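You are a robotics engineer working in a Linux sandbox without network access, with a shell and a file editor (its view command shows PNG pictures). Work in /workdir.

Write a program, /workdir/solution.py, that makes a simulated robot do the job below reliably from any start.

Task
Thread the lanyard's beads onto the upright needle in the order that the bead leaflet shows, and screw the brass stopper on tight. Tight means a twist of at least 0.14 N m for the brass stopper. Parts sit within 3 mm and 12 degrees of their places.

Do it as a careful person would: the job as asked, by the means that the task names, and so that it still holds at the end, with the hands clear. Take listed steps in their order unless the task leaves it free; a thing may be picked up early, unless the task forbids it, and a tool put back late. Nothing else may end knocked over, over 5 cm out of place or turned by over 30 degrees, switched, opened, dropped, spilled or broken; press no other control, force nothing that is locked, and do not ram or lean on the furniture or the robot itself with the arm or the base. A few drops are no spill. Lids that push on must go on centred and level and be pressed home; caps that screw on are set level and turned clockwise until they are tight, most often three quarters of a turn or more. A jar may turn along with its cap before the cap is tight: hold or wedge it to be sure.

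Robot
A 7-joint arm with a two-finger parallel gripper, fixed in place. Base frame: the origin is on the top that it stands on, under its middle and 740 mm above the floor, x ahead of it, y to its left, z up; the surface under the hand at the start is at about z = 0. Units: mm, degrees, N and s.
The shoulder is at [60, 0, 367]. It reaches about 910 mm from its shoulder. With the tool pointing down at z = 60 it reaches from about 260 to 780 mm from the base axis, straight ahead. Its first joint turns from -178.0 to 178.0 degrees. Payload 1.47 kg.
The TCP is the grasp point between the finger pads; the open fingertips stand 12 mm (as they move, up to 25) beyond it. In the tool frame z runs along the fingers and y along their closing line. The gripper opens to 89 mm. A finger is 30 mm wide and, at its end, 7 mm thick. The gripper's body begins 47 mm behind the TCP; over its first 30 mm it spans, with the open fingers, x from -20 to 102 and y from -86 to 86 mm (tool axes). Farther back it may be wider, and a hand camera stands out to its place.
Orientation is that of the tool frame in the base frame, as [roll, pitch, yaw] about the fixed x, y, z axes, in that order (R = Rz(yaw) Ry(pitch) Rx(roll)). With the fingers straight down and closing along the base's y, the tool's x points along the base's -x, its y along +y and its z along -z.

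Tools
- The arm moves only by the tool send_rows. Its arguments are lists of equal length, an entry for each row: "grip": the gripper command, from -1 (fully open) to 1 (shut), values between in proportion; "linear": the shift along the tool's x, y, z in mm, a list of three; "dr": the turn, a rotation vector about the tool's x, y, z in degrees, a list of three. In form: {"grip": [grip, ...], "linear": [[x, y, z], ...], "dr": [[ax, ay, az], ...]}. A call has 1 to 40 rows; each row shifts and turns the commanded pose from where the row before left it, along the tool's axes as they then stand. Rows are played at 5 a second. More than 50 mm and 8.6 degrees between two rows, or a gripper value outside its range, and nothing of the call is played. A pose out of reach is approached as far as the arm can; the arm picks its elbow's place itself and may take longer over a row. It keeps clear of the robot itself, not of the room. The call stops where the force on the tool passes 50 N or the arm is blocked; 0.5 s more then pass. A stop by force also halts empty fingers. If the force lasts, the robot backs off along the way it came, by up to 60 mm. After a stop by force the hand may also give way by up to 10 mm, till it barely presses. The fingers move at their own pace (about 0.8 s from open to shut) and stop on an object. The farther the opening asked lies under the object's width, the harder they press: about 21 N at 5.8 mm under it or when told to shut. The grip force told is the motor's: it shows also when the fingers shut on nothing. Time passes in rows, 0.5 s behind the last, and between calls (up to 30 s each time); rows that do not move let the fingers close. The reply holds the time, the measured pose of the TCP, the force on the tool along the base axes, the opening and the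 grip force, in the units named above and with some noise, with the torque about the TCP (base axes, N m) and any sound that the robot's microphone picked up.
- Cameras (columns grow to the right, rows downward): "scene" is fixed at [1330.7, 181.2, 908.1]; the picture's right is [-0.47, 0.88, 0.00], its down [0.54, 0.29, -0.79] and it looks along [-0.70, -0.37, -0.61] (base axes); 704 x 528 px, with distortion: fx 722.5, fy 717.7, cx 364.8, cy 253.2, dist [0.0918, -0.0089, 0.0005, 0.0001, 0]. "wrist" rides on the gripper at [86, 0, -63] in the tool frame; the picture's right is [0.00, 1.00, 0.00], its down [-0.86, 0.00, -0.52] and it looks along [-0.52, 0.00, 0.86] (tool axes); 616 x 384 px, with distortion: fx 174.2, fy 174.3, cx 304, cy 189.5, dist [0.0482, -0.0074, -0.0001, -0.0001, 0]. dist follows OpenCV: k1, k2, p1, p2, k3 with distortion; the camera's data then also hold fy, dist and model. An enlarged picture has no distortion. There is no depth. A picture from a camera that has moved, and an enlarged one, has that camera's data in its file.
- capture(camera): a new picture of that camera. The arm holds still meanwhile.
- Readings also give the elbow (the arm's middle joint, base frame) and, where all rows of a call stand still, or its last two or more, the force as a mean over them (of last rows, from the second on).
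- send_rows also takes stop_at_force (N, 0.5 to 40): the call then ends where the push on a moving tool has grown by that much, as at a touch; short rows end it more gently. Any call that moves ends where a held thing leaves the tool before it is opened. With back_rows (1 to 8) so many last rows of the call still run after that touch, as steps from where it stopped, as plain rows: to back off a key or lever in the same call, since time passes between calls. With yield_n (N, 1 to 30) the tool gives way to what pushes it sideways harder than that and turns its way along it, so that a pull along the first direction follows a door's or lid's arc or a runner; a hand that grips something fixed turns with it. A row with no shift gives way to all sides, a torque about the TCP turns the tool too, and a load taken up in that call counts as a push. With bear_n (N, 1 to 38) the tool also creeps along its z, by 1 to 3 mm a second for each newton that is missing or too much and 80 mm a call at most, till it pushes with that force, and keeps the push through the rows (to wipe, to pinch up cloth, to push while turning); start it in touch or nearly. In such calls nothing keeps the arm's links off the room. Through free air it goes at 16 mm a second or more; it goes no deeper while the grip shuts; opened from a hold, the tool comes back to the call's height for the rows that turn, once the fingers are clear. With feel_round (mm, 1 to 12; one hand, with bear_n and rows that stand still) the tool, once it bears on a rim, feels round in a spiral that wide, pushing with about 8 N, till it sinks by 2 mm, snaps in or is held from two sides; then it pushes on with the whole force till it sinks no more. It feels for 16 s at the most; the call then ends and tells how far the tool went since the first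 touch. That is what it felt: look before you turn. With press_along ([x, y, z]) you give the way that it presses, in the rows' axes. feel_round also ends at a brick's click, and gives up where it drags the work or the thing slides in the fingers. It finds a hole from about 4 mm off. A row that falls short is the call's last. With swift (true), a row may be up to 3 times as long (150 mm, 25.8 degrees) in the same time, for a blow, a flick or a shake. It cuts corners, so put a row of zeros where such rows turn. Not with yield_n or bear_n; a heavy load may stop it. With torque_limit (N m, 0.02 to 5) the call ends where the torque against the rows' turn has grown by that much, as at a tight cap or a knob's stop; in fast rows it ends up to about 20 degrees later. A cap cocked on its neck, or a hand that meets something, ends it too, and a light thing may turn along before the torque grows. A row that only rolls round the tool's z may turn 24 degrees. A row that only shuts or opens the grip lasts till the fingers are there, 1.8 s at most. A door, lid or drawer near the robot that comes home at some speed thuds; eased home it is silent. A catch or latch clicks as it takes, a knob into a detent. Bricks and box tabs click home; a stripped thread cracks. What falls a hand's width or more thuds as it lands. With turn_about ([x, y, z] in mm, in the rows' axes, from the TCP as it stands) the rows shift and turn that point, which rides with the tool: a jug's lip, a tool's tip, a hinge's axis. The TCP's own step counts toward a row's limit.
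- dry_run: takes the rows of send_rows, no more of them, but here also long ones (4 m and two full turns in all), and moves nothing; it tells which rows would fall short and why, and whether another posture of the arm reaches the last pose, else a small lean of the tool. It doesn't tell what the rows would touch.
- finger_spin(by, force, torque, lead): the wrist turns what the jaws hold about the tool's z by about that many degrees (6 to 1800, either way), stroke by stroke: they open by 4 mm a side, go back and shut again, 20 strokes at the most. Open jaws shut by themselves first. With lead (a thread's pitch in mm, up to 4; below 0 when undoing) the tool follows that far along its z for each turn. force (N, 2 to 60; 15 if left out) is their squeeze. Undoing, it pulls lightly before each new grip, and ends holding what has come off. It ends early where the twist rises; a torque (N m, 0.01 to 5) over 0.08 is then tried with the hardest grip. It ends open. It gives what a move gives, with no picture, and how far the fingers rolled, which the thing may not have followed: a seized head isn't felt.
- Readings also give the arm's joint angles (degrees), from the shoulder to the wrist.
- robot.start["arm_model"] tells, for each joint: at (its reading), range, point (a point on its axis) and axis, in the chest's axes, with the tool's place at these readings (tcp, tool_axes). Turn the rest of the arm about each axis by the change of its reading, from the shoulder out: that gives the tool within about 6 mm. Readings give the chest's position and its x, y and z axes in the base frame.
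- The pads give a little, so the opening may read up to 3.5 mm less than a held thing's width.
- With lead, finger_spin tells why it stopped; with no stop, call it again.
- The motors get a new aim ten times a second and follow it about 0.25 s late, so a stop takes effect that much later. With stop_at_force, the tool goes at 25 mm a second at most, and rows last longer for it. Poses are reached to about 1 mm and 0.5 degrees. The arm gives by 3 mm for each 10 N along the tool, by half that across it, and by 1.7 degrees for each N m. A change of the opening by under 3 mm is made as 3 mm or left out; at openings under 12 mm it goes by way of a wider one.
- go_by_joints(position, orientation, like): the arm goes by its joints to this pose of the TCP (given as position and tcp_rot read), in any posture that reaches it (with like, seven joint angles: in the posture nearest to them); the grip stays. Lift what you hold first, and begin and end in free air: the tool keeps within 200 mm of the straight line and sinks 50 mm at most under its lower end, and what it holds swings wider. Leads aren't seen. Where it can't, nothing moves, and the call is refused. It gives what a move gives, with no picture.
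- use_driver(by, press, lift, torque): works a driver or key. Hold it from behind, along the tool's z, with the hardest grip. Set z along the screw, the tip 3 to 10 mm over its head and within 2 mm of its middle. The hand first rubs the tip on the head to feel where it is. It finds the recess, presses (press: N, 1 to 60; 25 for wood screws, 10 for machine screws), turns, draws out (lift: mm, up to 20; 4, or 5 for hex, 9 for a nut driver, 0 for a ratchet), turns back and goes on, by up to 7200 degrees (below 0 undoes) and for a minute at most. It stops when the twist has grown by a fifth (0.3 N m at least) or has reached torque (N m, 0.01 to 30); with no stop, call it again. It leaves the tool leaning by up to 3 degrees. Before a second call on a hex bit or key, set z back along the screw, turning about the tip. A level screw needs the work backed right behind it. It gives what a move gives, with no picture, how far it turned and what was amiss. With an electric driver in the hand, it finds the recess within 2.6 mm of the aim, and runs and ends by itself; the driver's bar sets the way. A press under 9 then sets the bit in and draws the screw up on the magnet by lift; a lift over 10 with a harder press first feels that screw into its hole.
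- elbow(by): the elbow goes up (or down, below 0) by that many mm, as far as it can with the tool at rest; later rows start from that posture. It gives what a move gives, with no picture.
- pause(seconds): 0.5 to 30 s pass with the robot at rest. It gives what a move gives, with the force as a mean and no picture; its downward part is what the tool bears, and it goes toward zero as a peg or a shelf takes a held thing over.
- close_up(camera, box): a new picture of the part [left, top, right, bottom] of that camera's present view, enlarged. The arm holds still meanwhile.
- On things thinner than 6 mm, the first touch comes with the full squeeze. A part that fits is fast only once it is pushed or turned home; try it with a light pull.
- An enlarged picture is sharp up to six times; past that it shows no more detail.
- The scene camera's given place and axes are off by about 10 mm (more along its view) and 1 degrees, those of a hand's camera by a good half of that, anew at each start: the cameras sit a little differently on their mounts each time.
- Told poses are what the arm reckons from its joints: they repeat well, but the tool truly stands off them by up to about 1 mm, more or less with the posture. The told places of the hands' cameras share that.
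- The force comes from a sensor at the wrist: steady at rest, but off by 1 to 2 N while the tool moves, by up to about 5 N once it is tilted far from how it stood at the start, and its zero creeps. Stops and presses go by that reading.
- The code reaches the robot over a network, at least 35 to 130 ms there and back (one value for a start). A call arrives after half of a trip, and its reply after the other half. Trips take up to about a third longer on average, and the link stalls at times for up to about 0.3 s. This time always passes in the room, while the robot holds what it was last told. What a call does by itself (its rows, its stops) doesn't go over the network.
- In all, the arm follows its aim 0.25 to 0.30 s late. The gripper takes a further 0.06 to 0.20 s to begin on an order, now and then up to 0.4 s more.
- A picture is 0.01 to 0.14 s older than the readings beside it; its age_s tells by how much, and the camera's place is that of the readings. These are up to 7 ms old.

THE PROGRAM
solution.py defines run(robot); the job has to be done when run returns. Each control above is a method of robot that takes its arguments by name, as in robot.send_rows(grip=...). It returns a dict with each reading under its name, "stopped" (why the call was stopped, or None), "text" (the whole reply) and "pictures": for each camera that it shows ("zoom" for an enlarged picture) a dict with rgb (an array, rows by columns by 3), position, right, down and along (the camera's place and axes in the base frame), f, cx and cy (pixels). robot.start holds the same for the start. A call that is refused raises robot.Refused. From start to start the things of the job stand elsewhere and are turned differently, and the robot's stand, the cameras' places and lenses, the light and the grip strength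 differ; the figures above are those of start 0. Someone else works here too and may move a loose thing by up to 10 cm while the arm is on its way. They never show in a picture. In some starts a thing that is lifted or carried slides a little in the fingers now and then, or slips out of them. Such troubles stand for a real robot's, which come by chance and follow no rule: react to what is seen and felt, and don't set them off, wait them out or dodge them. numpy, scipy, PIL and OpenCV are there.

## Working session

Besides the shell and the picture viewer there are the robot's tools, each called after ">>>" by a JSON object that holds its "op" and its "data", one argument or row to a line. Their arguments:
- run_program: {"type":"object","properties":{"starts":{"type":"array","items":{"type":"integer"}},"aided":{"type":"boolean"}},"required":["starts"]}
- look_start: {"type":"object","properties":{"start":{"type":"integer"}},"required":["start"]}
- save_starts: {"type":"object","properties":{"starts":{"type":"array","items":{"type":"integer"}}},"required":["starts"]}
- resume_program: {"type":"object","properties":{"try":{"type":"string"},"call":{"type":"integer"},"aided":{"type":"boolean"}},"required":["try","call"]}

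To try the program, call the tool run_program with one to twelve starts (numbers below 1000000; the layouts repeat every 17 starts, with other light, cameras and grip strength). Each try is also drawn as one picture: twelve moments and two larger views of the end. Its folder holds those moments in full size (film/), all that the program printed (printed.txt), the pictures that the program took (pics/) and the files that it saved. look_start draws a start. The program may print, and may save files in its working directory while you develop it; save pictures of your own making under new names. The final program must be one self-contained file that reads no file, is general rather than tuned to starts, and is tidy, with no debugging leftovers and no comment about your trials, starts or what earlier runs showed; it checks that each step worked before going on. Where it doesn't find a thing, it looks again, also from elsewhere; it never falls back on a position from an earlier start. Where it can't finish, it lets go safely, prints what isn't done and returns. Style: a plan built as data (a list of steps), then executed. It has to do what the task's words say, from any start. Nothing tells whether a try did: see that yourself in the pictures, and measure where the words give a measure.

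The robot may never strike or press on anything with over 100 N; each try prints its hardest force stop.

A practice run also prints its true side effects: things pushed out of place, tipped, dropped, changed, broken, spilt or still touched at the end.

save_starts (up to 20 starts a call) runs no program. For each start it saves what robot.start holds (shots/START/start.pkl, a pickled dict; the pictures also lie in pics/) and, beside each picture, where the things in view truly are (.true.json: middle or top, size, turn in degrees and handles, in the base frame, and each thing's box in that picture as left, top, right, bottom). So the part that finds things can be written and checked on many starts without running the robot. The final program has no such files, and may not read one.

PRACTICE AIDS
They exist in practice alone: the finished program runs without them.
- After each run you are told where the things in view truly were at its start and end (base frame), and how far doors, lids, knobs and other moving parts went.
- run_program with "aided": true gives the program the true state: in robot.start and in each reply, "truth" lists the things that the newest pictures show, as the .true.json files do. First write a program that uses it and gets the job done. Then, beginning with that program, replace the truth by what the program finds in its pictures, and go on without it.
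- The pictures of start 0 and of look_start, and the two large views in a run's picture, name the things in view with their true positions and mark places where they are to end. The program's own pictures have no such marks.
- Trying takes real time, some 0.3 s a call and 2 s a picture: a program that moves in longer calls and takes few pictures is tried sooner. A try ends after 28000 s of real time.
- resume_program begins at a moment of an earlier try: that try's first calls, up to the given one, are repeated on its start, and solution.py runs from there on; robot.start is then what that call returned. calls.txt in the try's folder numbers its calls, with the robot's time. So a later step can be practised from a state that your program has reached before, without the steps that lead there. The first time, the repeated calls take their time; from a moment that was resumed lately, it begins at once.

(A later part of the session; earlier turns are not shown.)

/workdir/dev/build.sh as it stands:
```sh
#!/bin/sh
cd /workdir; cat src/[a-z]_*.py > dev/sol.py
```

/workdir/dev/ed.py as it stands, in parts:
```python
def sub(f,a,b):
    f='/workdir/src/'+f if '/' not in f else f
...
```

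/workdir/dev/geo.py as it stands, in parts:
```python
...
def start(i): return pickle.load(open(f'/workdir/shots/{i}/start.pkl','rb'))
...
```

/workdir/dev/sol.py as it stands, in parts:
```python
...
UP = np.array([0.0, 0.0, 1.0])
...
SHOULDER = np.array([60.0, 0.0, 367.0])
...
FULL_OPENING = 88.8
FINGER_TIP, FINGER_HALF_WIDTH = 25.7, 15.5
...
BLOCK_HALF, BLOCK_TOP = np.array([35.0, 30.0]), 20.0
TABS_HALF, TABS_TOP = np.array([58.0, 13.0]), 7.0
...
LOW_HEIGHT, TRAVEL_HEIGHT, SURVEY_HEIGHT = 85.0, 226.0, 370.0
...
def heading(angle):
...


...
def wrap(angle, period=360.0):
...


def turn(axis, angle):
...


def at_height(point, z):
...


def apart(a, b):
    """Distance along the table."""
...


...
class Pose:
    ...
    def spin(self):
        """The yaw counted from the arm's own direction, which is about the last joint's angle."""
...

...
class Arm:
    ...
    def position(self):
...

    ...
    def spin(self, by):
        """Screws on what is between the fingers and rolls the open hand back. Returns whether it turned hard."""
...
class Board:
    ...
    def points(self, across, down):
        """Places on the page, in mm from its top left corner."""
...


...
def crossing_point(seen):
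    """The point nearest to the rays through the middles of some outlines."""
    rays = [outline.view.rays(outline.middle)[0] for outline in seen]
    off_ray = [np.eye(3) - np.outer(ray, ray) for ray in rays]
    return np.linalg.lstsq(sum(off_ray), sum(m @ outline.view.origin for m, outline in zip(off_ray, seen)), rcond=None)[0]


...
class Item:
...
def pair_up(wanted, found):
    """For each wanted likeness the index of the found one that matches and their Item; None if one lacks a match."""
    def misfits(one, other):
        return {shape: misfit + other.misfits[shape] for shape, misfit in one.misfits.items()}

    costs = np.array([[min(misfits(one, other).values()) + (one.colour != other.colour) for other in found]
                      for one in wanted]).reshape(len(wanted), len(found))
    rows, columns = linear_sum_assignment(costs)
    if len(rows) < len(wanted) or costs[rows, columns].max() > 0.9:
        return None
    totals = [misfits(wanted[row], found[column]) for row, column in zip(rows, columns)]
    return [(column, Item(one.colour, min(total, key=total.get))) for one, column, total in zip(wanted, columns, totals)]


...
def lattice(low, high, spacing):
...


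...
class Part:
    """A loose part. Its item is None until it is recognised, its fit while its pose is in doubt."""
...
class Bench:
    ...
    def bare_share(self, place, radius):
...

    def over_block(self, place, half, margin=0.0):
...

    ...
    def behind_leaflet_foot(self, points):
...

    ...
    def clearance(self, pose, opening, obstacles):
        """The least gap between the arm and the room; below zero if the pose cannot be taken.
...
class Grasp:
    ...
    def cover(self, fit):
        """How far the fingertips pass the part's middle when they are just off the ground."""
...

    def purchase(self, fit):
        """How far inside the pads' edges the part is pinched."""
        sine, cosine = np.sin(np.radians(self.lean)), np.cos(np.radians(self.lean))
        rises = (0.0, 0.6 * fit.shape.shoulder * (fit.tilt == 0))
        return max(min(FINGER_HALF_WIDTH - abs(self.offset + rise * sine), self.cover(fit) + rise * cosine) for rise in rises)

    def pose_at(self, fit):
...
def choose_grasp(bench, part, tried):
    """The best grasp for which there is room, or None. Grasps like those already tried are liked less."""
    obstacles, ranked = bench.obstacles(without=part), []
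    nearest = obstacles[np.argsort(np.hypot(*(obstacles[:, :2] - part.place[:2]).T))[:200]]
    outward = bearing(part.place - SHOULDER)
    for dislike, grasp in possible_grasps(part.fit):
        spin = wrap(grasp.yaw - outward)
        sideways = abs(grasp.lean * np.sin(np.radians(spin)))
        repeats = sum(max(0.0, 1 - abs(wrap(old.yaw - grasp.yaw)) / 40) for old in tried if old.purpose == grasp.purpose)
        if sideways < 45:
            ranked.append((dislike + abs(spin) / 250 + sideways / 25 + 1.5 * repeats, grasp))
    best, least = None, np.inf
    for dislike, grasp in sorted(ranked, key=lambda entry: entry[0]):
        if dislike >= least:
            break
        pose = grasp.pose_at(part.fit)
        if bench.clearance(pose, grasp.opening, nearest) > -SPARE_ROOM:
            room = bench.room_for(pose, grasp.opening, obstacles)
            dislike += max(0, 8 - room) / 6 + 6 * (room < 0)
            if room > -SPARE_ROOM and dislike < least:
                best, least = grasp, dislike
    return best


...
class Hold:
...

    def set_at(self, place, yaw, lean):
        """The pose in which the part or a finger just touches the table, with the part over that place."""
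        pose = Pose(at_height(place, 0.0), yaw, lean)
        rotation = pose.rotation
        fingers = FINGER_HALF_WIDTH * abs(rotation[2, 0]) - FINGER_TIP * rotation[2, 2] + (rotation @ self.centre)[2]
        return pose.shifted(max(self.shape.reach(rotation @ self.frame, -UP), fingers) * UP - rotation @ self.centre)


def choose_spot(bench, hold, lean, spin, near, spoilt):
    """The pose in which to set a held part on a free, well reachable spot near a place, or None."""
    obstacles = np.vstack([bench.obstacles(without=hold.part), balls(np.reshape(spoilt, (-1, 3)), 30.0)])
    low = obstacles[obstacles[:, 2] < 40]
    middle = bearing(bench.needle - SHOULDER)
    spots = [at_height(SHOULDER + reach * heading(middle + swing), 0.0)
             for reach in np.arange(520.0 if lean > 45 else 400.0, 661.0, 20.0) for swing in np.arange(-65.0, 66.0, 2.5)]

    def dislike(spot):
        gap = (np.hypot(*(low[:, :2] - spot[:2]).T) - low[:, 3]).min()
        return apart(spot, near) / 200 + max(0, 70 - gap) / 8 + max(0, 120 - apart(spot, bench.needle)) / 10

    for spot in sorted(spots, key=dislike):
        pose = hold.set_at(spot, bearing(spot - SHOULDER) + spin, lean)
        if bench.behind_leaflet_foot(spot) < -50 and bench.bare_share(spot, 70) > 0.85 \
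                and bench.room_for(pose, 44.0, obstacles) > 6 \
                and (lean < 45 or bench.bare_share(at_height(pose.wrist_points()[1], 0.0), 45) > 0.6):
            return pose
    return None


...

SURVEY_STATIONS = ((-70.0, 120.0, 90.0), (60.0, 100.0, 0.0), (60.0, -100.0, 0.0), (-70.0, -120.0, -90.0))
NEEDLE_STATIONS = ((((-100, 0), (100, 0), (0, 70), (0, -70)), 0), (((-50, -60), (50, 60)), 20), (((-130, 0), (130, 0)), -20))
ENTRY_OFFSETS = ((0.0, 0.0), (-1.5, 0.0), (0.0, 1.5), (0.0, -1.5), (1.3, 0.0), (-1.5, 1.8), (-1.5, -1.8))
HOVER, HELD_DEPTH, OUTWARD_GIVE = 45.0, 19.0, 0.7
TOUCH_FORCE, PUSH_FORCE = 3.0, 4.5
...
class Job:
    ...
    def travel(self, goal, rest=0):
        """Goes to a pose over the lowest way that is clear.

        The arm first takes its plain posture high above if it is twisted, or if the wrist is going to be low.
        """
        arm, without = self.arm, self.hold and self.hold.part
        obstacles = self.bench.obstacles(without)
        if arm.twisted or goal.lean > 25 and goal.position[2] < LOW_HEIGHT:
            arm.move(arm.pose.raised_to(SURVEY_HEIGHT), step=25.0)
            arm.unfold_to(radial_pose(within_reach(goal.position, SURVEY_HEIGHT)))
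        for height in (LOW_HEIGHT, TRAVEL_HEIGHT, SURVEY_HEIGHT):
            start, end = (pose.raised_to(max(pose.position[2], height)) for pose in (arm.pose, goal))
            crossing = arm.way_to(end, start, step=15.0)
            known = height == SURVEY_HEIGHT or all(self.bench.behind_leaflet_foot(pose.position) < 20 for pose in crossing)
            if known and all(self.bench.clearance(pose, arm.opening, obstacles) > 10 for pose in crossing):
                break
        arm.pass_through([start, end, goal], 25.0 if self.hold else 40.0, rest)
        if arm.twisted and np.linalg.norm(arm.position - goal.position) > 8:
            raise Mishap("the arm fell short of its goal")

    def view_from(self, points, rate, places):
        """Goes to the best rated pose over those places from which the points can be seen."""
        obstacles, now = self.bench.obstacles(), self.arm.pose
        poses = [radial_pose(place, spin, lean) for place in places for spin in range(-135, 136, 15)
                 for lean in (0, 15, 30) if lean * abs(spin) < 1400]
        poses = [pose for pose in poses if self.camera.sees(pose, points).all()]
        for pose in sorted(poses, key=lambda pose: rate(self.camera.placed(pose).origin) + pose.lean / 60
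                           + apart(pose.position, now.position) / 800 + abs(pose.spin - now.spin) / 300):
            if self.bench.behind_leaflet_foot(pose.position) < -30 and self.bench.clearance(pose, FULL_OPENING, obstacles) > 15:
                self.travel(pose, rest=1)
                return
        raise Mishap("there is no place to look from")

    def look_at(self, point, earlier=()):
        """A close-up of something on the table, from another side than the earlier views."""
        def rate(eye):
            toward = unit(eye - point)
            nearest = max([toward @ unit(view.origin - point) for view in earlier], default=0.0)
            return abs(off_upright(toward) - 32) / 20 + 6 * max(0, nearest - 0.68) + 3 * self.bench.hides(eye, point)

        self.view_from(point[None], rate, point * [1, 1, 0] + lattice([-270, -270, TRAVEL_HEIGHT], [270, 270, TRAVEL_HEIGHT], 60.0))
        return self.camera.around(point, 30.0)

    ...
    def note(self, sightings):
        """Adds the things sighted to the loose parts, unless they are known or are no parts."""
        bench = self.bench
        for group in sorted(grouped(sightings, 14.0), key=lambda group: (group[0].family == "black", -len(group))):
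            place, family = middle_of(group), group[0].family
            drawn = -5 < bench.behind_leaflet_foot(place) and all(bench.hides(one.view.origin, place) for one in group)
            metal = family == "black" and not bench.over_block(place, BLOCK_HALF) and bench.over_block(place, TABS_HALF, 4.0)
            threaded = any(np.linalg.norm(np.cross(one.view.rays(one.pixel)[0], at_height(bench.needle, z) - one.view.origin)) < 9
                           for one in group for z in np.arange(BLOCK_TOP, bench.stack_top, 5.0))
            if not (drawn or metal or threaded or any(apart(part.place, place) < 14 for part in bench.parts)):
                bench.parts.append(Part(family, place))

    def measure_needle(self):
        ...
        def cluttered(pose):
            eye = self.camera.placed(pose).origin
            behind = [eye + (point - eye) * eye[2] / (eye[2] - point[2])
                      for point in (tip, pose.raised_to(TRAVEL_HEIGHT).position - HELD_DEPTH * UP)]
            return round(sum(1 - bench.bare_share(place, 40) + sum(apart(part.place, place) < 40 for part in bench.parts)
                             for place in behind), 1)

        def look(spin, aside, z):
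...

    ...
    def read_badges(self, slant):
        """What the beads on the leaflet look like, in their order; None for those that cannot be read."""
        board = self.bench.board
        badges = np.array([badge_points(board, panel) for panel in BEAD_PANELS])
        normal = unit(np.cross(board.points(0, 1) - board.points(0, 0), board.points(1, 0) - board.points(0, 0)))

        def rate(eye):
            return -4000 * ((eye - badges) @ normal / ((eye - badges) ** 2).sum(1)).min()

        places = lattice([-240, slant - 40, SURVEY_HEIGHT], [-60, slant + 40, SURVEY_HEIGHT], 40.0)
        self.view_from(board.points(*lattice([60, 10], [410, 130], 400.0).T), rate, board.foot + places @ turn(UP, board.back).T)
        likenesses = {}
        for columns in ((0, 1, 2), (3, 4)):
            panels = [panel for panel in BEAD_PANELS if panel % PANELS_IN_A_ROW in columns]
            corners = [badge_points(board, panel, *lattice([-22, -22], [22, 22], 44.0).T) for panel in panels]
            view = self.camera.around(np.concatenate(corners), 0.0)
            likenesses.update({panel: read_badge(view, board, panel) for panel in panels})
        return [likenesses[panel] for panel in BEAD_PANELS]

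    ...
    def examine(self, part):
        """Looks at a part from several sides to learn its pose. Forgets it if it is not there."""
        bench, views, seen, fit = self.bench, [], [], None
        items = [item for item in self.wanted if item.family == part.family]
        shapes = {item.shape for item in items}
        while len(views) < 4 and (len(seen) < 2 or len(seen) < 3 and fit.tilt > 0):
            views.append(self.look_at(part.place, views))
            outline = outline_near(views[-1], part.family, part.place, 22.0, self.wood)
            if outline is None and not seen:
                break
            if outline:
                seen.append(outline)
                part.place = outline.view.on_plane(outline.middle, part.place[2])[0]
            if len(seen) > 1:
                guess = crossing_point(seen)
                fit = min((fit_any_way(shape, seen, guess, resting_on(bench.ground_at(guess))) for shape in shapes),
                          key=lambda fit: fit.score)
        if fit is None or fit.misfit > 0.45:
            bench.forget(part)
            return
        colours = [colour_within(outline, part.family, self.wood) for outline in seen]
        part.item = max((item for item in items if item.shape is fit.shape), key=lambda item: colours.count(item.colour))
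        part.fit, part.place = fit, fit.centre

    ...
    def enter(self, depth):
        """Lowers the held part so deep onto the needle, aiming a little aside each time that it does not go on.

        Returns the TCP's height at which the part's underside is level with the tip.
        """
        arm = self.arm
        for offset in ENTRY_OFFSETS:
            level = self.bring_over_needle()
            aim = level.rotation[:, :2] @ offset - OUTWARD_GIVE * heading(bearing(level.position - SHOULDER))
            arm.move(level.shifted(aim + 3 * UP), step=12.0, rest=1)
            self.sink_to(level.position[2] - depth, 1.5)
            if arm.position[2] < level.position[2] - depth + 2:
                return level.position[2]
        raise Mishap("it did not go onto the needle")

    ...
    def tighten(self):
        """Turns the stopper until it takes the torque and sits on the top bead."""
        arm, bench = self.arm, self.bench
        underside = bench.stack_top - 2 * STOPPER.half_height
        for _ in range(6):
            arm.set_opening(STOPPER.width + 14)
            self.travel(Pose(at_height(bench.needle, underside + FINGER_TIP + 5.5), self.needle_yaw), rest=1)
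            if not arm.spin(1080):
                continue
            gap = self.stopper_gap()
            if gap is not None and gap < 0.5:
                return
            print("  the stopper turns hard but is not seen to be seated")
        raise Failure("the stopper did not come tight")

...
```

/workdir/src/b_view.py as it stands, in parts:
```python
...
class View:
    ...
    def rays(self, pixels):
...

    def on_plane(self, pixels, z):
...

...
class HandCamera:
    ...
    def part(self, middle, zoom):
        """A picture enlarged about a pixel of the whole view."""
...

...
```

```bash
cd /workdir; cat src/b_view.py src/c_find.py; awk 'length>120{print FILENAME": "FNR": "length}' src/*.py; python3 -m pyflakes dev/sol.py 2>&1 | head
```

```text
# ---------------------------------------------------------------- pictures

def values_at(image, pixels):
    """The image at a grid of pixels; nan outside of it."""
    return cv2.remap(image.astype(np.float32), pixels.clip(-9, 9999).astype(np.float32), None, cv2.INTER_LINEAR,
                     borderMode=cv2.BORDER_CONSTANT, borderValue=(np.nan,) * 4)


class View:
    """A picture with its camera. mount is the error of the told camera pose: a shift and a turn."""

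    def __init__(self, picture, mount=None):
        self.rgb = np.asarray(picture["rgb"], np.float32)
        self.height, self.width = self.rgb.shape[:2]
        self.focal = float(picture["f"])
        self.matrix = np.array([[self.focal, 0, picture["cx"]],
                                [0, picture.get("fy", self.focal), picture["cy"]], [0, 0, 1.0]])
        self.distortion = np.array(picture.get("dist", np.zeros(5)), float)
        self.told_origin = np.array(picture["position"], float)
        self.told_axes = np.array([picture["right"], picture["down"], picture["along"]], float).T
        self.mount = np.zeros(6) if mount is None else mount

    @property
    def origin(self):
        return self.told_origin + self.told_axes @ self.mount[:3]

    @property
    def axes(self):
        return self.told_axes @ turn(self.mount[3:], 1.0)

    def own_rays(self, pixels):
        flat = cv2.undistortPoints(np.array(pixels, float).reshape(-1, 1, 2), self.matrix, self.distortion)
        return unit(np.column_stack([flat[:, 0], np.ones(len(flat))]))

    def rays(self, pixels):
        return self.own_rays(pixels) @ self.axes.T

    def on_plane(self, pixels, z):
        rays = self.rays(pixels)
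        return self.origin + rays * ((z - self.origin[2]) / np.minimum(rays[:, 2:], -1e-3))

    def own_pixels(self, points):
        flat = points[..., :2] / np.maximum(points[..., 2:], 1e-3)
        square = np.minimum((flat ** 2).sum(-1, keepdims=True), 5.0)
        flat = flat * (1 + self.distortion[0] * square + self.distortion[1] * square ** 2)
        return flat * np.diag(self.matrix)[:2] + self.matrix[:2, 2]

    def pixels(self, points):
        return self.own_pixels((np.asarray(points, float) - self.origin) @ self.axes)

    def scale(self, point):
        """Pixels for each mm at that point."""
        return self.focal / max((point - self.origin) @ self.axes[:, 2], 1.0)

    def shows(self, points, margin=0.0):
        pixels = self.pixels(points)
        return ((pixels >= margin) & (pixels <= np.array([self.width, self.height]) - 1 - margin)).all(-1)

    def sample(self, image, points):
        """The image at a grid of places in the room; nan where they are out of the picture."""
        return values_at(image, self.pixels(points))


class HandCamera:
    """Takes pictures with the wrist camera and foretells what it would see from other poses."""

    def __init__(self, arm):
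        self.arm = arm
        self.mount = np.zeros(6)
        self.model = View(arm.reading["pictures"]["wrist"], self.mount)
        self.size = np.array([self.model.width, self.model.height])
        self.offset = arm.rotation.T @ (self.model.told_origin - arm.position)
        self.tilt = arm.rotation.T @ self.model.told_axes

    def placed(self, pose):
        view = copy(self.model)
        view.told_origin, view.told_axes = pose.position + pose.rotation @ self.offset, pose.rotation @ self.tilt
        return view

    def sees(self, pose, points, margin=12.0):
        """Which points would be in the picture and clear of the hand."""
        view = self.placed(pose)
        rays = (np.asarray(points, float) - view.origin) @ pose.rotation
        return view.shows(points, margin) & (rays[..., 2] > 0) & (-rays[..., 0] < CLEAR_OF_HAND * rays[..., 2])

    def part(self, middle, zoom):
        """A picture enlarged about a pixel of the whole view."""
        box = np.ceil(self.size / zoom)
        corner = np.clip(np.round(middle - box / 2), 0, self.size - box)
        reply = self.arm.robot.close_up(camera="wrist", box=[int(edge) for edge in (*corner, *(corner + box))])
        return View(reply["pictures"]["zoom"], self.mount)

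    def around(self, points, margin):
        """The largest picture that shows the points with so many mm around them."""
        view, points = self.placed(self.arm.pose), np.atleast_2d(points)
        pixels = view.pixels(points[:, None] + margin * np.vstack([view.axes.T[:2], -view.axes.T[:2]])).reshape(-1, 2)
        zoom = (self.size / np.ptp(pixels, axis=0)).min()
        return self.part((pixels.min(0) + pixels.max(0)) / 2, np.clip(zoom, 1.0, SHARPEST_ZOOM))


def table_colour(views):
    """The median of the pixels in the pictures' middles that look like light wood."""
    pixels = np.concatenate([view.rgb[view.height // 5:-view.height // 3:2, view.width // 4:-view.width // 4:2]
                             .reshape(-1, 3) for view in views])
    red, green, blue = pixels.T
    wooden = (green > 70) & (red > 1.05 * green) & (red < 1.4 * green) & (blue > 0.55 * green) & (blue < 0.83 * green)
    return np.median(pixels[wooden] if wooden.any() else pixels, axis=0)


def wood_in(rgb, wood):
    """The table's colour at the brightness that it has in this picture."""
    shares = rgb[::4, ::4].reshape(-1, 3) / wood
    shades = shares.mean(1)[(np.ptp(shares, axis=1) < 0.16 * shares.mean(1)) & (shares.mean(1) > 0.3)]
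    return wood * np.median(shades) if len(shades) > 100 else wood


def tones(rgb, wood, blur=0.7):
    """Log redness, log blueness and log brightness of each pixel; all are zero for the table."""
    logs = np.log((cv2.GaussianBlur(rgb, (0, 0), blur) + 10) / (wood + 10))
    return logs[..., 0] - logs[..., 1], logs[..., 2] - logs[..., 1], logs.mean(-1)


def colour_masks(rgb, wood):
    """Which pixels have each family of colours."""
    red, blue, light = tones(rgb, wood)
    bare = (abs(red) < 0.14) & (blue > -0.3) & (blue < 0.08) & (light > -0.85)
    return {
        "table": bare,
        "paper": (abs(red + 0.04) < 0.1) & (blue > 0.1) & (blue < 0.36) & (light > -0.3),
        "block": (red > 0.1) & (red < 0.62) & (abs(blue) < 0.25) & (light < -0.35),
        "reddish": (red > 0.36) & (red + 0.3 * blue > 0.2) & (red + 0.55 * light > 0.12),
        "yellowish": (blue < -0.42) & (red > -0.12) & (red + 0.3 * blue <= 0.2),
        "green": (red < -0.17) & (blue < 0.08),
        "blue": (blue > 0.4) & (red < 0.02),
        "black": (abs(red + 0.03) < 0.17) & (abs(blue - 0.05) < 0.35) & ((light < -0.95) | ((blue > 0.08) & (light < -0.3))),
    }


def disc_kernel(radius):
    size = 2 * max(int(round(radius)), 1) + 1
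    return cv2.getStructuringElement(cv2.MORPH_ELLIPSE, (size, size))


def outlines(mask, smallest):
    contours, _ = cv2.findContours(mask.astype(np.uint8), cv2.RETR_EXTERNAL, cv2.CHAIN_APPROX_NONE)
    return [contour[:, 0] for contour in contours if cv2.contourArea(contour) >= smallest]


def patches(mask, scale, widest):
    """The outlines in a mask. A patch wider than so many mm is cut apart at its narrow places."""
    def filled(outline):
        return cv2.fillPoly(np.zeros(mask.shape, np.uint8), [outline], 1)

    kernel = disc_kernel(4.0 * scale)
    for outline in outlines(mask, 20):
        if 2 * cv2.minEnclosingCircle(outline)[1] < widest * scale:
            yield outline
        else:
            for core in outlines(cv2.erode(filled(outline), kernel), 1):
                yield from outlines(cv2.dilate(filled(core), kernel), 20)


def share_around(mask, outline, near, far):
    """The share of the mask in a band from near to far pixels outside an outline."""
    low = np.maximum(outline.min(0) - int(far) - 1, 0).astype(int)
    high = (outline.max(0) + int(far) + 2).astype(int)
    window = mask[low[1]:high[1], low[0]:high[0]]
    outside = np.ones(window.shape, np.uint8)
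    cv2.fillConvexPoly(outside, cv2.convexHull((outline - low).astype(np.int32)), 0)
    distance = cv2.distanceTransform(outside, cv2.DIST_L2, 3)
    band = (distance > near) & (distance <= far)
    return float(window[band].mean()) if band.any() else 0.0


def find_block(view, wood):
    """The middle of the top and the bearing of the long side of the needle's block, or None."""
    masks = colour_masks(view.rgb, wood)
    best, least = None, 1.0
    for outline in outlines(cv2.morphologyEx(masks["block"].astype(np.uint8), cv2.MORPH_OPEN, disc_kernel(2)), 120):
        flat = view.on_plane(outline, BLOCK_TOP)[:, :2].astype(np.float32)
        middle, sides, angle = cv2.minAreaRect(flat)
        middle = at_height(middle, BLOCK_TOP)
        scale = view.scale(middle)
        misfit = np.abs(np.sort(sides)[::-1] - 2 * BLOCK_HALF).max() / 30
        if misfit < 1:
            misfit += 1.5 * (1 - share_around(masks["table"], outline, 3 * scale, 30 * scale))
        if misfit < least:
            best, least = (middle, angle + 90.0 * (sides[1] > sides[0])), misfit
    return best


@dataclass(frozen=True)
class Board:
    """A leaning leaflet: the middle of its foot edge and the bearing in which it leans back."""
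    foot: np.ndarray
    back: float

    def points(self, across, down):
        """Places on the page, in mm from its top left corner."""
        right = heading(self.back - 90)
        rising = np.sin(np.radians(BOARD_LEAN)) * heading(self.back) + np.cos(np.radians(BOARD_LEAN)) * UP
        across, down = np.asarray(across, float)[..., None], np.asarray(down, float)[..., None]
        return self.foot + (across - BOARD_WIDTH / 2) * right + (BOARD_HEIGHT - down) * rising


def find_board(views, wood, near):
    """The leaflet whose foot edge best faces a place from close by, or None."""
    cell, half = 3.0, 170
    steps = np.arange(-half, half + 1) * cell
    grid = at_height(near, 0.0) + np.stack([*np.meshgrid(steps, steps), np.zeros((len(steps),) * 2)], -1)
    total, count = np.zeros(grid.shape[:2]), np.zeros(grid.shape[:2])
    for view in views:
        masks = colour_masks(view.rgb, wood)
        seen = np.nan_to_num(view.sample(masks["paper"].astype(float) - masks["table"], grid))
        total, count = total + seen, count + abs(seen)
    paper = (total / np.maximum(count, 1)).astype(np.float32)
    length, found = int(BOARD_WIDTH / cell), []
    for back in np.arange(0.0, 360.0, 1.0):
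        axes = np.column_stack([heading(back)[:2], heading(back - 90)[:2]])
        warp = np.column_stack([axes, half - axes @ [0, half]])
        turned = cv2.warpAffine(paper, warp, (half * 2 // 3, 2 * half + 1), flags=cv2.INTER_LINEAR | cv2.WARP_INVERSE_MAP)
        strip = cv2.blur(turned, (3, 1))
        edge = np.roll(strip, -2, 1) - np.roll(strip, 2, 1)
        edge[:, :12] = edge[:, -3:] = 0
        whole, end = cv2.blur(edge, (1, length)), cv2.blur(edge, (1, 9))
        score = whole - 0.15 * (np.roll(end, length // 2 + 5, 0) + np.roll(end, -length // 2 - 5, 0))
        score[:length // 2 + 10] = score[-length // 2 - 10:] = 0
        row, column = np.unravel_index(np.argmax(score), score.shape)
        foot = at_height(near[:2] + axes @ [column * cell, (row - half) * cell], 0.0)
        found.append((score[row, column], Board(foot, back)))
    score, board = max(found, key=lambda entry: entry[0])
    return board if score > 0.9 else None


@dataclass(frozen=True)
class Sighting:
    family: str
    pixel: np.ndarray
    view: View

    @property
    def place(self):
        return self.view.on_plane(self.pixel, 8.0)[0]


FAMILIES = ("reddish", "yellowish", "green", "blue", "black")


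def sight_parts(view, wood):
    """Bead-sized patches of one colour family that stand mostly on bare table."""
    masks = colour_masks(view.rgb, wood)
    ground = masks["table"] | masks["block"]
    scale = view.focal / view.origin[2]
    sightings = []
    for family in FAMILIES:
        mask = cv2.morphologyEx(masks[family].astype(np.uint8), cv2.MORPH_CLOSE, disc_kernel(1.2 * scale))
        for outline in patches(mask, scale, 34.0):
            hull = cv2.convexHull(outline)
            moments = cv2.moments(hull)
            pixel = np.array([moments["m10"], moments["m01"]]) / moments["m00"]
            ray, rim = view.rays(pixel)[0], view.rays(hull[:, 0])
            if ray[2] > -0.45 or hull.min() < 2 or (hull.max(0) > [view.width - 3, view.height - 3]).any():
                continue
            distance = (8.0 - view.origin[2]) / ray[2]
            side = unit(np.cross(ray, view.axes[:, 1]))
            flat = distance * np.column_stack([rim @ side, rim @ np.cross(ray, side)])
            narrow, wide = sorted(np.array(cv2.minAreaRect(flat.astype(np.float32))[1]) + distance / view.focal)
            disc_on_edge = family == "black" and narrow > 9.5 and wide > 22
            if not ((narrow > 13 or disc_on_edge) and 16 < wide < 31 and cv2.contourArea(outline) > 0.7 * moments["m00"]):
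                continue
            local = view.scale(view.origin + distance * ray)
            if share_around(ground, outline, 2 + 2 * local, 2 + 12 * local) > 0.6:
                sightings.append(Sighting(family, pixel, view))
    return sightings


def grouped(sightings, within):
    """The sightings sorted into lists that each show one thing."""
    groups = []
    for sighting in sightings:
        near = [group for group in groups if group[0].family == sighting.family
                and apart(middle_of(group), sighting.place) < within]
        if near:
            min(near, key=lambda group: apart(middle_of(group), sighting.place)).append(sighting)
        else:
            groups.append([sighting])
    return groups


def middle_of(sightings):
    return np.mean([sighting.place for sighting in sightings], axis=0)


def calibrate(mount, landmarks):
    """Sets the mount so that the sightings of each landmark agree, and returns the landmarks' places.

    A landmark is its sightings, its height and the doubt (mm) of that height and of one sighting.
    """
    rows = [(index, sighting.view, sighting.view.own_rays(sighting.pixel)[0], doubt)
            for index, (sightings, _, _, doubt) in enumerate(landmarks) for sighting in sightings]
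    index, views, rays, doubts = (np.array(column) for column in zip(*rows))
    origins, axes = np.array([view.told_origin for view in views]), np.array([view.told_axes for view in views])
    heights, height_doubts = np.array([landmark[1:3] for landmark in landmarks]).T

    def misfit(values):
        places = values[6:].reshape(-1, 3)
        own = (np.einsum("ni,nij->nj", places[index] - origins, axes) - values[:3]) @ turn(values[3:6], 1.0)
        return np.concatenate([(np.cross(own, rays) / doubts[:, None]).ravel(), values[:6] / MOUNT_DOUBT,
                               (places[:, 2] - heights) / height_doubts])

    first = [np.mean([sighting.view.on_plane(sighting.pixel, height)[0] for sighting in sightings], axis=0)
             for sightings, height, _, _ in landmarks]
    values = np.concatenate([mount, np.ravel(first)])
    for loss in ("soft_l1", "cauchy"):
        values = least_squares(misfit, values, loss=loss, f_scale=2.0).x
    mount[:] = values[:6]
    return values[6:].reshape(-1, 3)
src/b_view.py: 136: 125
src/c_find.py: 31: 122
src/c_find.py: 79: 122
src/d_shape.py: 296: 122
src/e_leaflet.py: 120: 121
src/f_plan.py: 146: 126
src/f_plan.py: 202: 121
src/f_plan.py: 243: 121
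src/g_job.py: 6: 125
src/g_job.py: 42: 123
src/g_job.py: 57: 128
src/g_job.py: 69: 132
src/g_job.py: 127: 125
src/g_job.py: 128: 130
src/g_job.py: 145: 121
src/g_job.py: 181: 129
src/g_job.py: 261: 121
python3.13: No module named pyflakes
```

```bash
cd /workdir/dev; python3 - <<'E'
from ed import *
sub('b_view.py','''        "black": (abs(red + 0.03) < 0.17) & (abs(blue - 0.05) < 0.35) & ((light < -0.95) | ((blue > 0.08) & (light < -0.3))),
''','''        "black": (abs(red + 0.03) < 0.17) & (abs(blue - 0.05) < 0.35) & dark,
''')
sub('b_view.py','''(light > -0.85)
    return {''','''(light > -0.85)
    dark = (light < -0.95) | ((blue > 0.08) & (light < -0.3))
    return {''')
sub('c_find.py','''        turned = cv2.warpAffine(paper, warp, (half * 2 // 3, 2 * half + 1), flags=cv2.INTER_LINEAR | cv2.WARP_INVERSE_MAP)
''','''        turned = cv2.warpAffine(paper, warp, (half * 2 // 3, 2 * half + 1),
                                flags=cv2.INTER_LINEAR | cv2.WARP_INVERSE_MAP)
''')
sub('c_find.py','''            if not ((narrow > 13 or disc_on_edge) and 16 < wide < 31 and cv2.contourArea(outline) > 0.7 * moments["m00"]):
                continue
''','''            solid = cv2.contourArea(outline) > 0.7 * moments["m00"]
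            if not (solid and (narrow > 13 or disc_on_edge) and 16 < wide < 31):
                continue
''')
sub('d_shape.py','''    return np.linalg.lstsq(sum(off_ray), sum(m @ outline.view.origin for m, outline in zip(off_ray, seen)), rcond=None)[0]''',
'''    origins = sum(matrix @ outline.view.origin for matrix, outline in zip(off_ray, seen))
    return np.linalg.lstsq(sum(off_ray), origins, rcond=None)[0]''')
sub('e_leaflet.py','''    return [(column, Item(one.colour, min(total, key=total.get))) for one, column, total in zip(wanted, columns, totals)]''',
'''    items = [Item(one.colour, min(total, key=total.get)) for one, total in zip(wanted, totals)]
    return list(zip(columns, items))''')
sub('f_plan.py','''        return max(min(FINGER_HALF_WIDTH - abs(self.offset + rise * sine), self.cover(fit) + rise * cosine) for rise in rises)''',
'''        return max(min(FINGER_HALF_WIDTH - abs(self.offset + rise * sine), self.cover(fit) + rise * cosine)
                   for rise in rises)''')
sub('f_plan.py','''        repeats = sum(max(0.0, 1 - abs(wrap(old.yaw - grasp.yaw)) / 40) for old in tried if old.purpose == grasp.purpose)''',
'''        repeats = sum(max(0.0, 1 - abs(wrap(old.yaw - grasp.yaw)) / 40)
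                      for old in tried if old.purpose == grasp.purpose)''')
sub('f_plan.py','''    spots = [at_height(SHOULDER + reach * heading(middle + swing), 0.0)
             for reach in np.arange(520.0 if lean > 45 else 400.0, 661.0, 20.0) for swing in np.arange(-65.0, 66.0, 2.5)]''',
'''    reaches, swings = np.arange(520.0 if lean > 45 else 400.0, 661.0, 20.0), np.arange(-65.0, 66.0, 2.5)
    spots = [at_height(SHOULDER + reach * heading(middle + swing), 0.0) for reach in reaches for swing in swings]''')
sub('g_job.py','''SURVEY_STATIONS = ((-70.0, 120.0, 90.0), (60.0, 100.0, 0.0), (60.0, -100.0, 0.0), (-70.0, -120.0, -90.0))
NEEDLE_STATIONS = ((((-100, 0), (100, 0), (0, 70), (0, -70)), 0), (((-50, -60), (50, 60)), 20), (((-130, 0), (130, 0)), -20))
ENTRY_OFFSETS''','''# Where to look down from: outward and to the left of a place, and the hand's spin.
SURVEY_STATIONS = ((-70.0, 120.0, 90.0), (60.0, 100.0, 0.0), (60.0, -100.0, 0.0), (-70.0, -120.0, -90.0))
# Rounds of looks at the needle's tip: pairs of a spin and a step aside, and the spin of the last look.
NEEDLE_STATIONS = ((((-100, 0), (100, 0), (0, 70), (0, -70)), 0),
                   (((-50, -60), (50, 60)), 20),
                   (((-130, 0), (130, 0)), -20))
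# How far beside the needle's tip to aim at each try, along the tool's x and y.
ENTRY_OFFSETS''')
sub('g_job.py','''            known = height == SURVEY_HEIGHT or all(self.bench.behind_leaflet_foot(pose.position) < 20 for pose in crossing)
            if known and all(self.bench.clearance(pose, arm.opening, obstacles) > 10 for pose in crossing):
                break
''','''            if all(bench.behind_leaflet_foot(pose.position) < 20 and bench.clearance(pose, arm.opening, obstacles) > 10
                   for pose in crossing):
                break
''')
sub('g_job.py','''        arm, without = self.arm, self.hold and self.hold.part
        obstacles = self.bench.obstacles(without)
''','''        arm, bench = self.arm, self.bench
        obstacles = bench.obstacles(without=self.hold and self.hold.part)
''')
sub('g_job.py','''        obstacles, now = self.bench.obstacles(), self.arm.pose
''','''        bench, obstacles, now = self.bench, self.bench.obstacles(), self.arm.pose
''')
sub('g_job.py','''            if self.bench.behind_leaflet_foot(pose.position) < -30 and self.bench.clearance(pose, FULL_OPENING, obstacles) > 15:''',
'''            if bench.behind_leaflet_foot(pose.position) < -30 and bench.clearance(pose, FULL_OPENING, obstacles) > 15:''')
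sub('g_job.py','''        self.view_from(point[None], rate, point * [1, 1, 0] + lattice([-270, -270, TRAVEL_HEIGHT], [270, 270, TRAVEL_HEIGHT], 60.0))
''','''        places = at_height(point, TRAVEL_HEIGHT) + lattice([-270, -270, 0], [270, 270, 0], 60.0)
        self.view_from(point[None], rate, places)
''')
sub('g_job.py','''            metal = family == "black" and not bench.over_block(place, BLOCK_HALF) and bench.over_block(place, TABS_HALF, 4.0)
            threaded = any(np.linalg.norm(np.cross(one.view.rays(one.pixel)[0], at_height(bench.needle, z) - one.view.origin)) < 9
                           for one in group for z in np.arange(BLOCK_TOP, bench.stack_top, 5.0))
            if not (drawn or metal or threaded or any(apart(part.place, place) < 14 for part in bench.parts)):
                bench.parts.append(Part(family, place))
''','''            on_tab = bench.over_block(place, TABS_HALF, 4.0) and not bench.over_block(place, BLOCK_HALF)
            threaded = any(one.miss(at_height(bench.needle, z)) < 9
                           for one in group for z in np.arange(BLOCK_TOP, bench.stack_top, 5.0))
            known = any(apart(part.place, place) < 14 for part in bench.parts)
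            if not (drawn or threaded or known or (on_tab and family == "black")):
                bench.parts.append(Part(family, place))
''')
sub('c_find.py','''        return self.view.on_plane(self.pixel, 8.0)[0]
''','''        return self.view.on_plane(self.pixel, 8.0)[0]

    def miss(self, point):
        """How far the line of sight passes from a point."""
        return np.linalg.norm(np.cross(self.view.rays(self.pixel)[0], point - self.view.origin))
''')
sub('g_job.py','''            return round(sum(1 - bench.bare_share(place, 40) + sum(apart(part.place, place) < 40 for part in bench.parts)
                             for place in behind), 1)
''','''            parts = sum(apart(part.place, place) < 40 for part in bench.parts for place in behind)
            return round(parts + sum(1 - bench.bare_share(place, 40) for place in behind), 1)
''')
sub('g_job.py','''        places = lattice([-240, slant - 40, SURVEY_HEIGHT], [-60, slant + 40, SURVEY_HEIGHT], 40.0)
        self.view_from(board.points(*lattice([60, 10], [410, 130], 400.0).T), rate, board.foot + places @ turn(UP, board.back).T)
''','''        places = lattice([-240, slant - 40, SURVEY_HEIGHT], [-60, slant + 40, SURVEY_HEIGHT], 40.0)
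        extent = board.points(*lattice([60, 10], [410, 130], 400.0).T)
        self.view_from(extent, rate, board.foot + places @ turn(UP, board.back).T)
''')
sub('g_job.py','''        part.item = max((item for item in items if item.shape is fit.shape), key=lambda item: colours.count(item.colour))
''','''        alike = [item for item in items if item.shape is fit.shape]
        part.item = max(alike, key=lambda item: colours.count(item.colour))
''')
sub('g_job.py','''            if arm.position[2] < level.position[2] - depth + 2:
                return level.position[2]
''','''            above = arm.position[2] - level.position[2]
            if above < 2 - depth:
                return level.position[2]
            if above > 0.3:
                self.hold = self.hold.lowered(above + PUSH_GIVE)
''')
sub('g_job.py','''HOVER, HELD_DEPTH, OUTWARD_GIVE = 45.0, 19.0, 0.7''','''HOVER, HELD_DEPTH, OUTWARD_GIVE, PUSH_GIVE = 45.0, 19.0, 0.7, 1.2''')
sub('g_job.py','''        Returns the TCP's height at which''','''        A part that meets the tip too soon hangs lower in the fingers than was thought.
        Returns the TCP's height at which''')
sub('f_plan.py','''    def set_at(self''','''    def lowered(self, by):
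        return replace(self, centre=self.centre + [0.0, 0.0, by])

    def set_at(self''')
E
sh build.sh; awk 'length>120{print FILENAME": "FNR": "length": "$0}' ../src/*.py
python3 - <<'E'
import ast,re
s=open('/workdir/dev/sol.py').read(); t=ast.parse(s)
names=set()
for n in ast.walk(t):
    if isinstance(n,(ast.FunctionDef,ast.ClassDef)): names.add(n.name)
    if isinstance(n,ast.Name) and isinstance(n.ctx,ast.Store): names.add(n.id)
    if isinstance(n,ast.alias): names.add((n.asname or n.name))
    if isinstance(n,ast.Attribute) and isinstance(n.ctx,ast.Store): names.add(n.attr)
print([n for n in names if len(re.findall(r'\b'+re.escape(n)+r'\b',s))<2])
for f in ast.walk(t):
    if isinstance(f,ast.FunctionDef):
        loads={n.id for n in ast.walk(f) if isinstance(n,ast.Name) and isinstance(n.ctx,ast.Load)}
        st={n.id for n in ast.walk(f) if isinstance(n,ast.Name) and isinstance(n.ctx,ast.Store)}|{a.arg for a in f.args.args}
        u=st-loads-{'_','self'}
        if u: print(f.name,u)
print([m.start() for m in re.finditer(r'\n\n\n\n',s)])
print(re.findall(r'[^\n]*\n\n?(?:def|class|@data|# ---)[^\n]*',re.sub(r'\n\n\n','\n@@@',s)))
E
```

```text
['__str__']
held_by {'frames', 'shape'}
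[]
['@@@# ---------------------------------------------------------------- geometry\n\ndef unit(vectors):', '@@@@dataclass(frozen=True)\nclass Pose:', '@@@# ---------------------------------------------------------------- the arm\n\nclass Arm:', '            self.move(goal, step=25.0)\n\n# ---------------------------------------------------------------- pictures', '\n\ndef values_at(image, pixels):', '@@@@dataclass(frozen=True)\nclass Board:', '@@@@dataclass(frozen=True)\nclass Sighting:', "@@@# ---------------------------------------------------------------- the parts' shapes and poses\n\n@dataclass(frozen=True)", '\nclass Shape:', '@@@@dataclass(frozen=True)\nclass Outline:', '@@@@dataclass(frozen=True)\nclass Fit:', '@@@@dataclass(frozen=True)\nclass Item:', '@@@@dataclass(frozen=True)\nclass Likeness:', '@@@@dataclass(eq=False)\nclass Part:', '@@@# ---------------------------------------------------------------- grasps\n\n@dataclass(frozen=True)', '\nclass Grasp:', '@@@@dataclass(frozen=True)\nclass Hold:', '@@@@dataclass\nclass Search:', '@@@# ---------------------------------------------------------------- the plan\n\n@dataclass(frozen=True)', '\nclass Step:']
```

```bash
cd /workdir; sed -i '1s/^$/\n/' src/b_view.py; sh dev/build.sh; grep -n -B3 -A1 "^# -----" dev/sol.py | head -30; python3 -c "import sys; sys.path.insert(0,'dev'); import sol"; cat solution.py
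```

```text
50-    """The held part has left the fingers."""
51-
52-
53:# ---------------------------------------------------------------- geometry
54-
--
149-    return at_height(SHOULDER + unit(outward) * np.clip(np.linalg.norm(outward), nearest, farthest), z)
150-
151-
152:# ---------------------------------------------------------------- the arm
153-
--
270-            self.move(goal, step=25.0)
271-
272-
273:# ---------------------------------------------------------------- pictures
274-
--
596-    return values[6:].reshape(-1, 3)
597-
598-
599:# ---------------------------------------------------------------- the parts' shapes and poses
600-
--
893-    return np.linalg.lstsq(sum(off_ray), origins, rcond=None)[0]
894-
895-
896:# ---------------------------------------------------------------- the leaflet
897-
--
import sys; sys.path.insert(0,'/workdir/dev')
from spy import run
```

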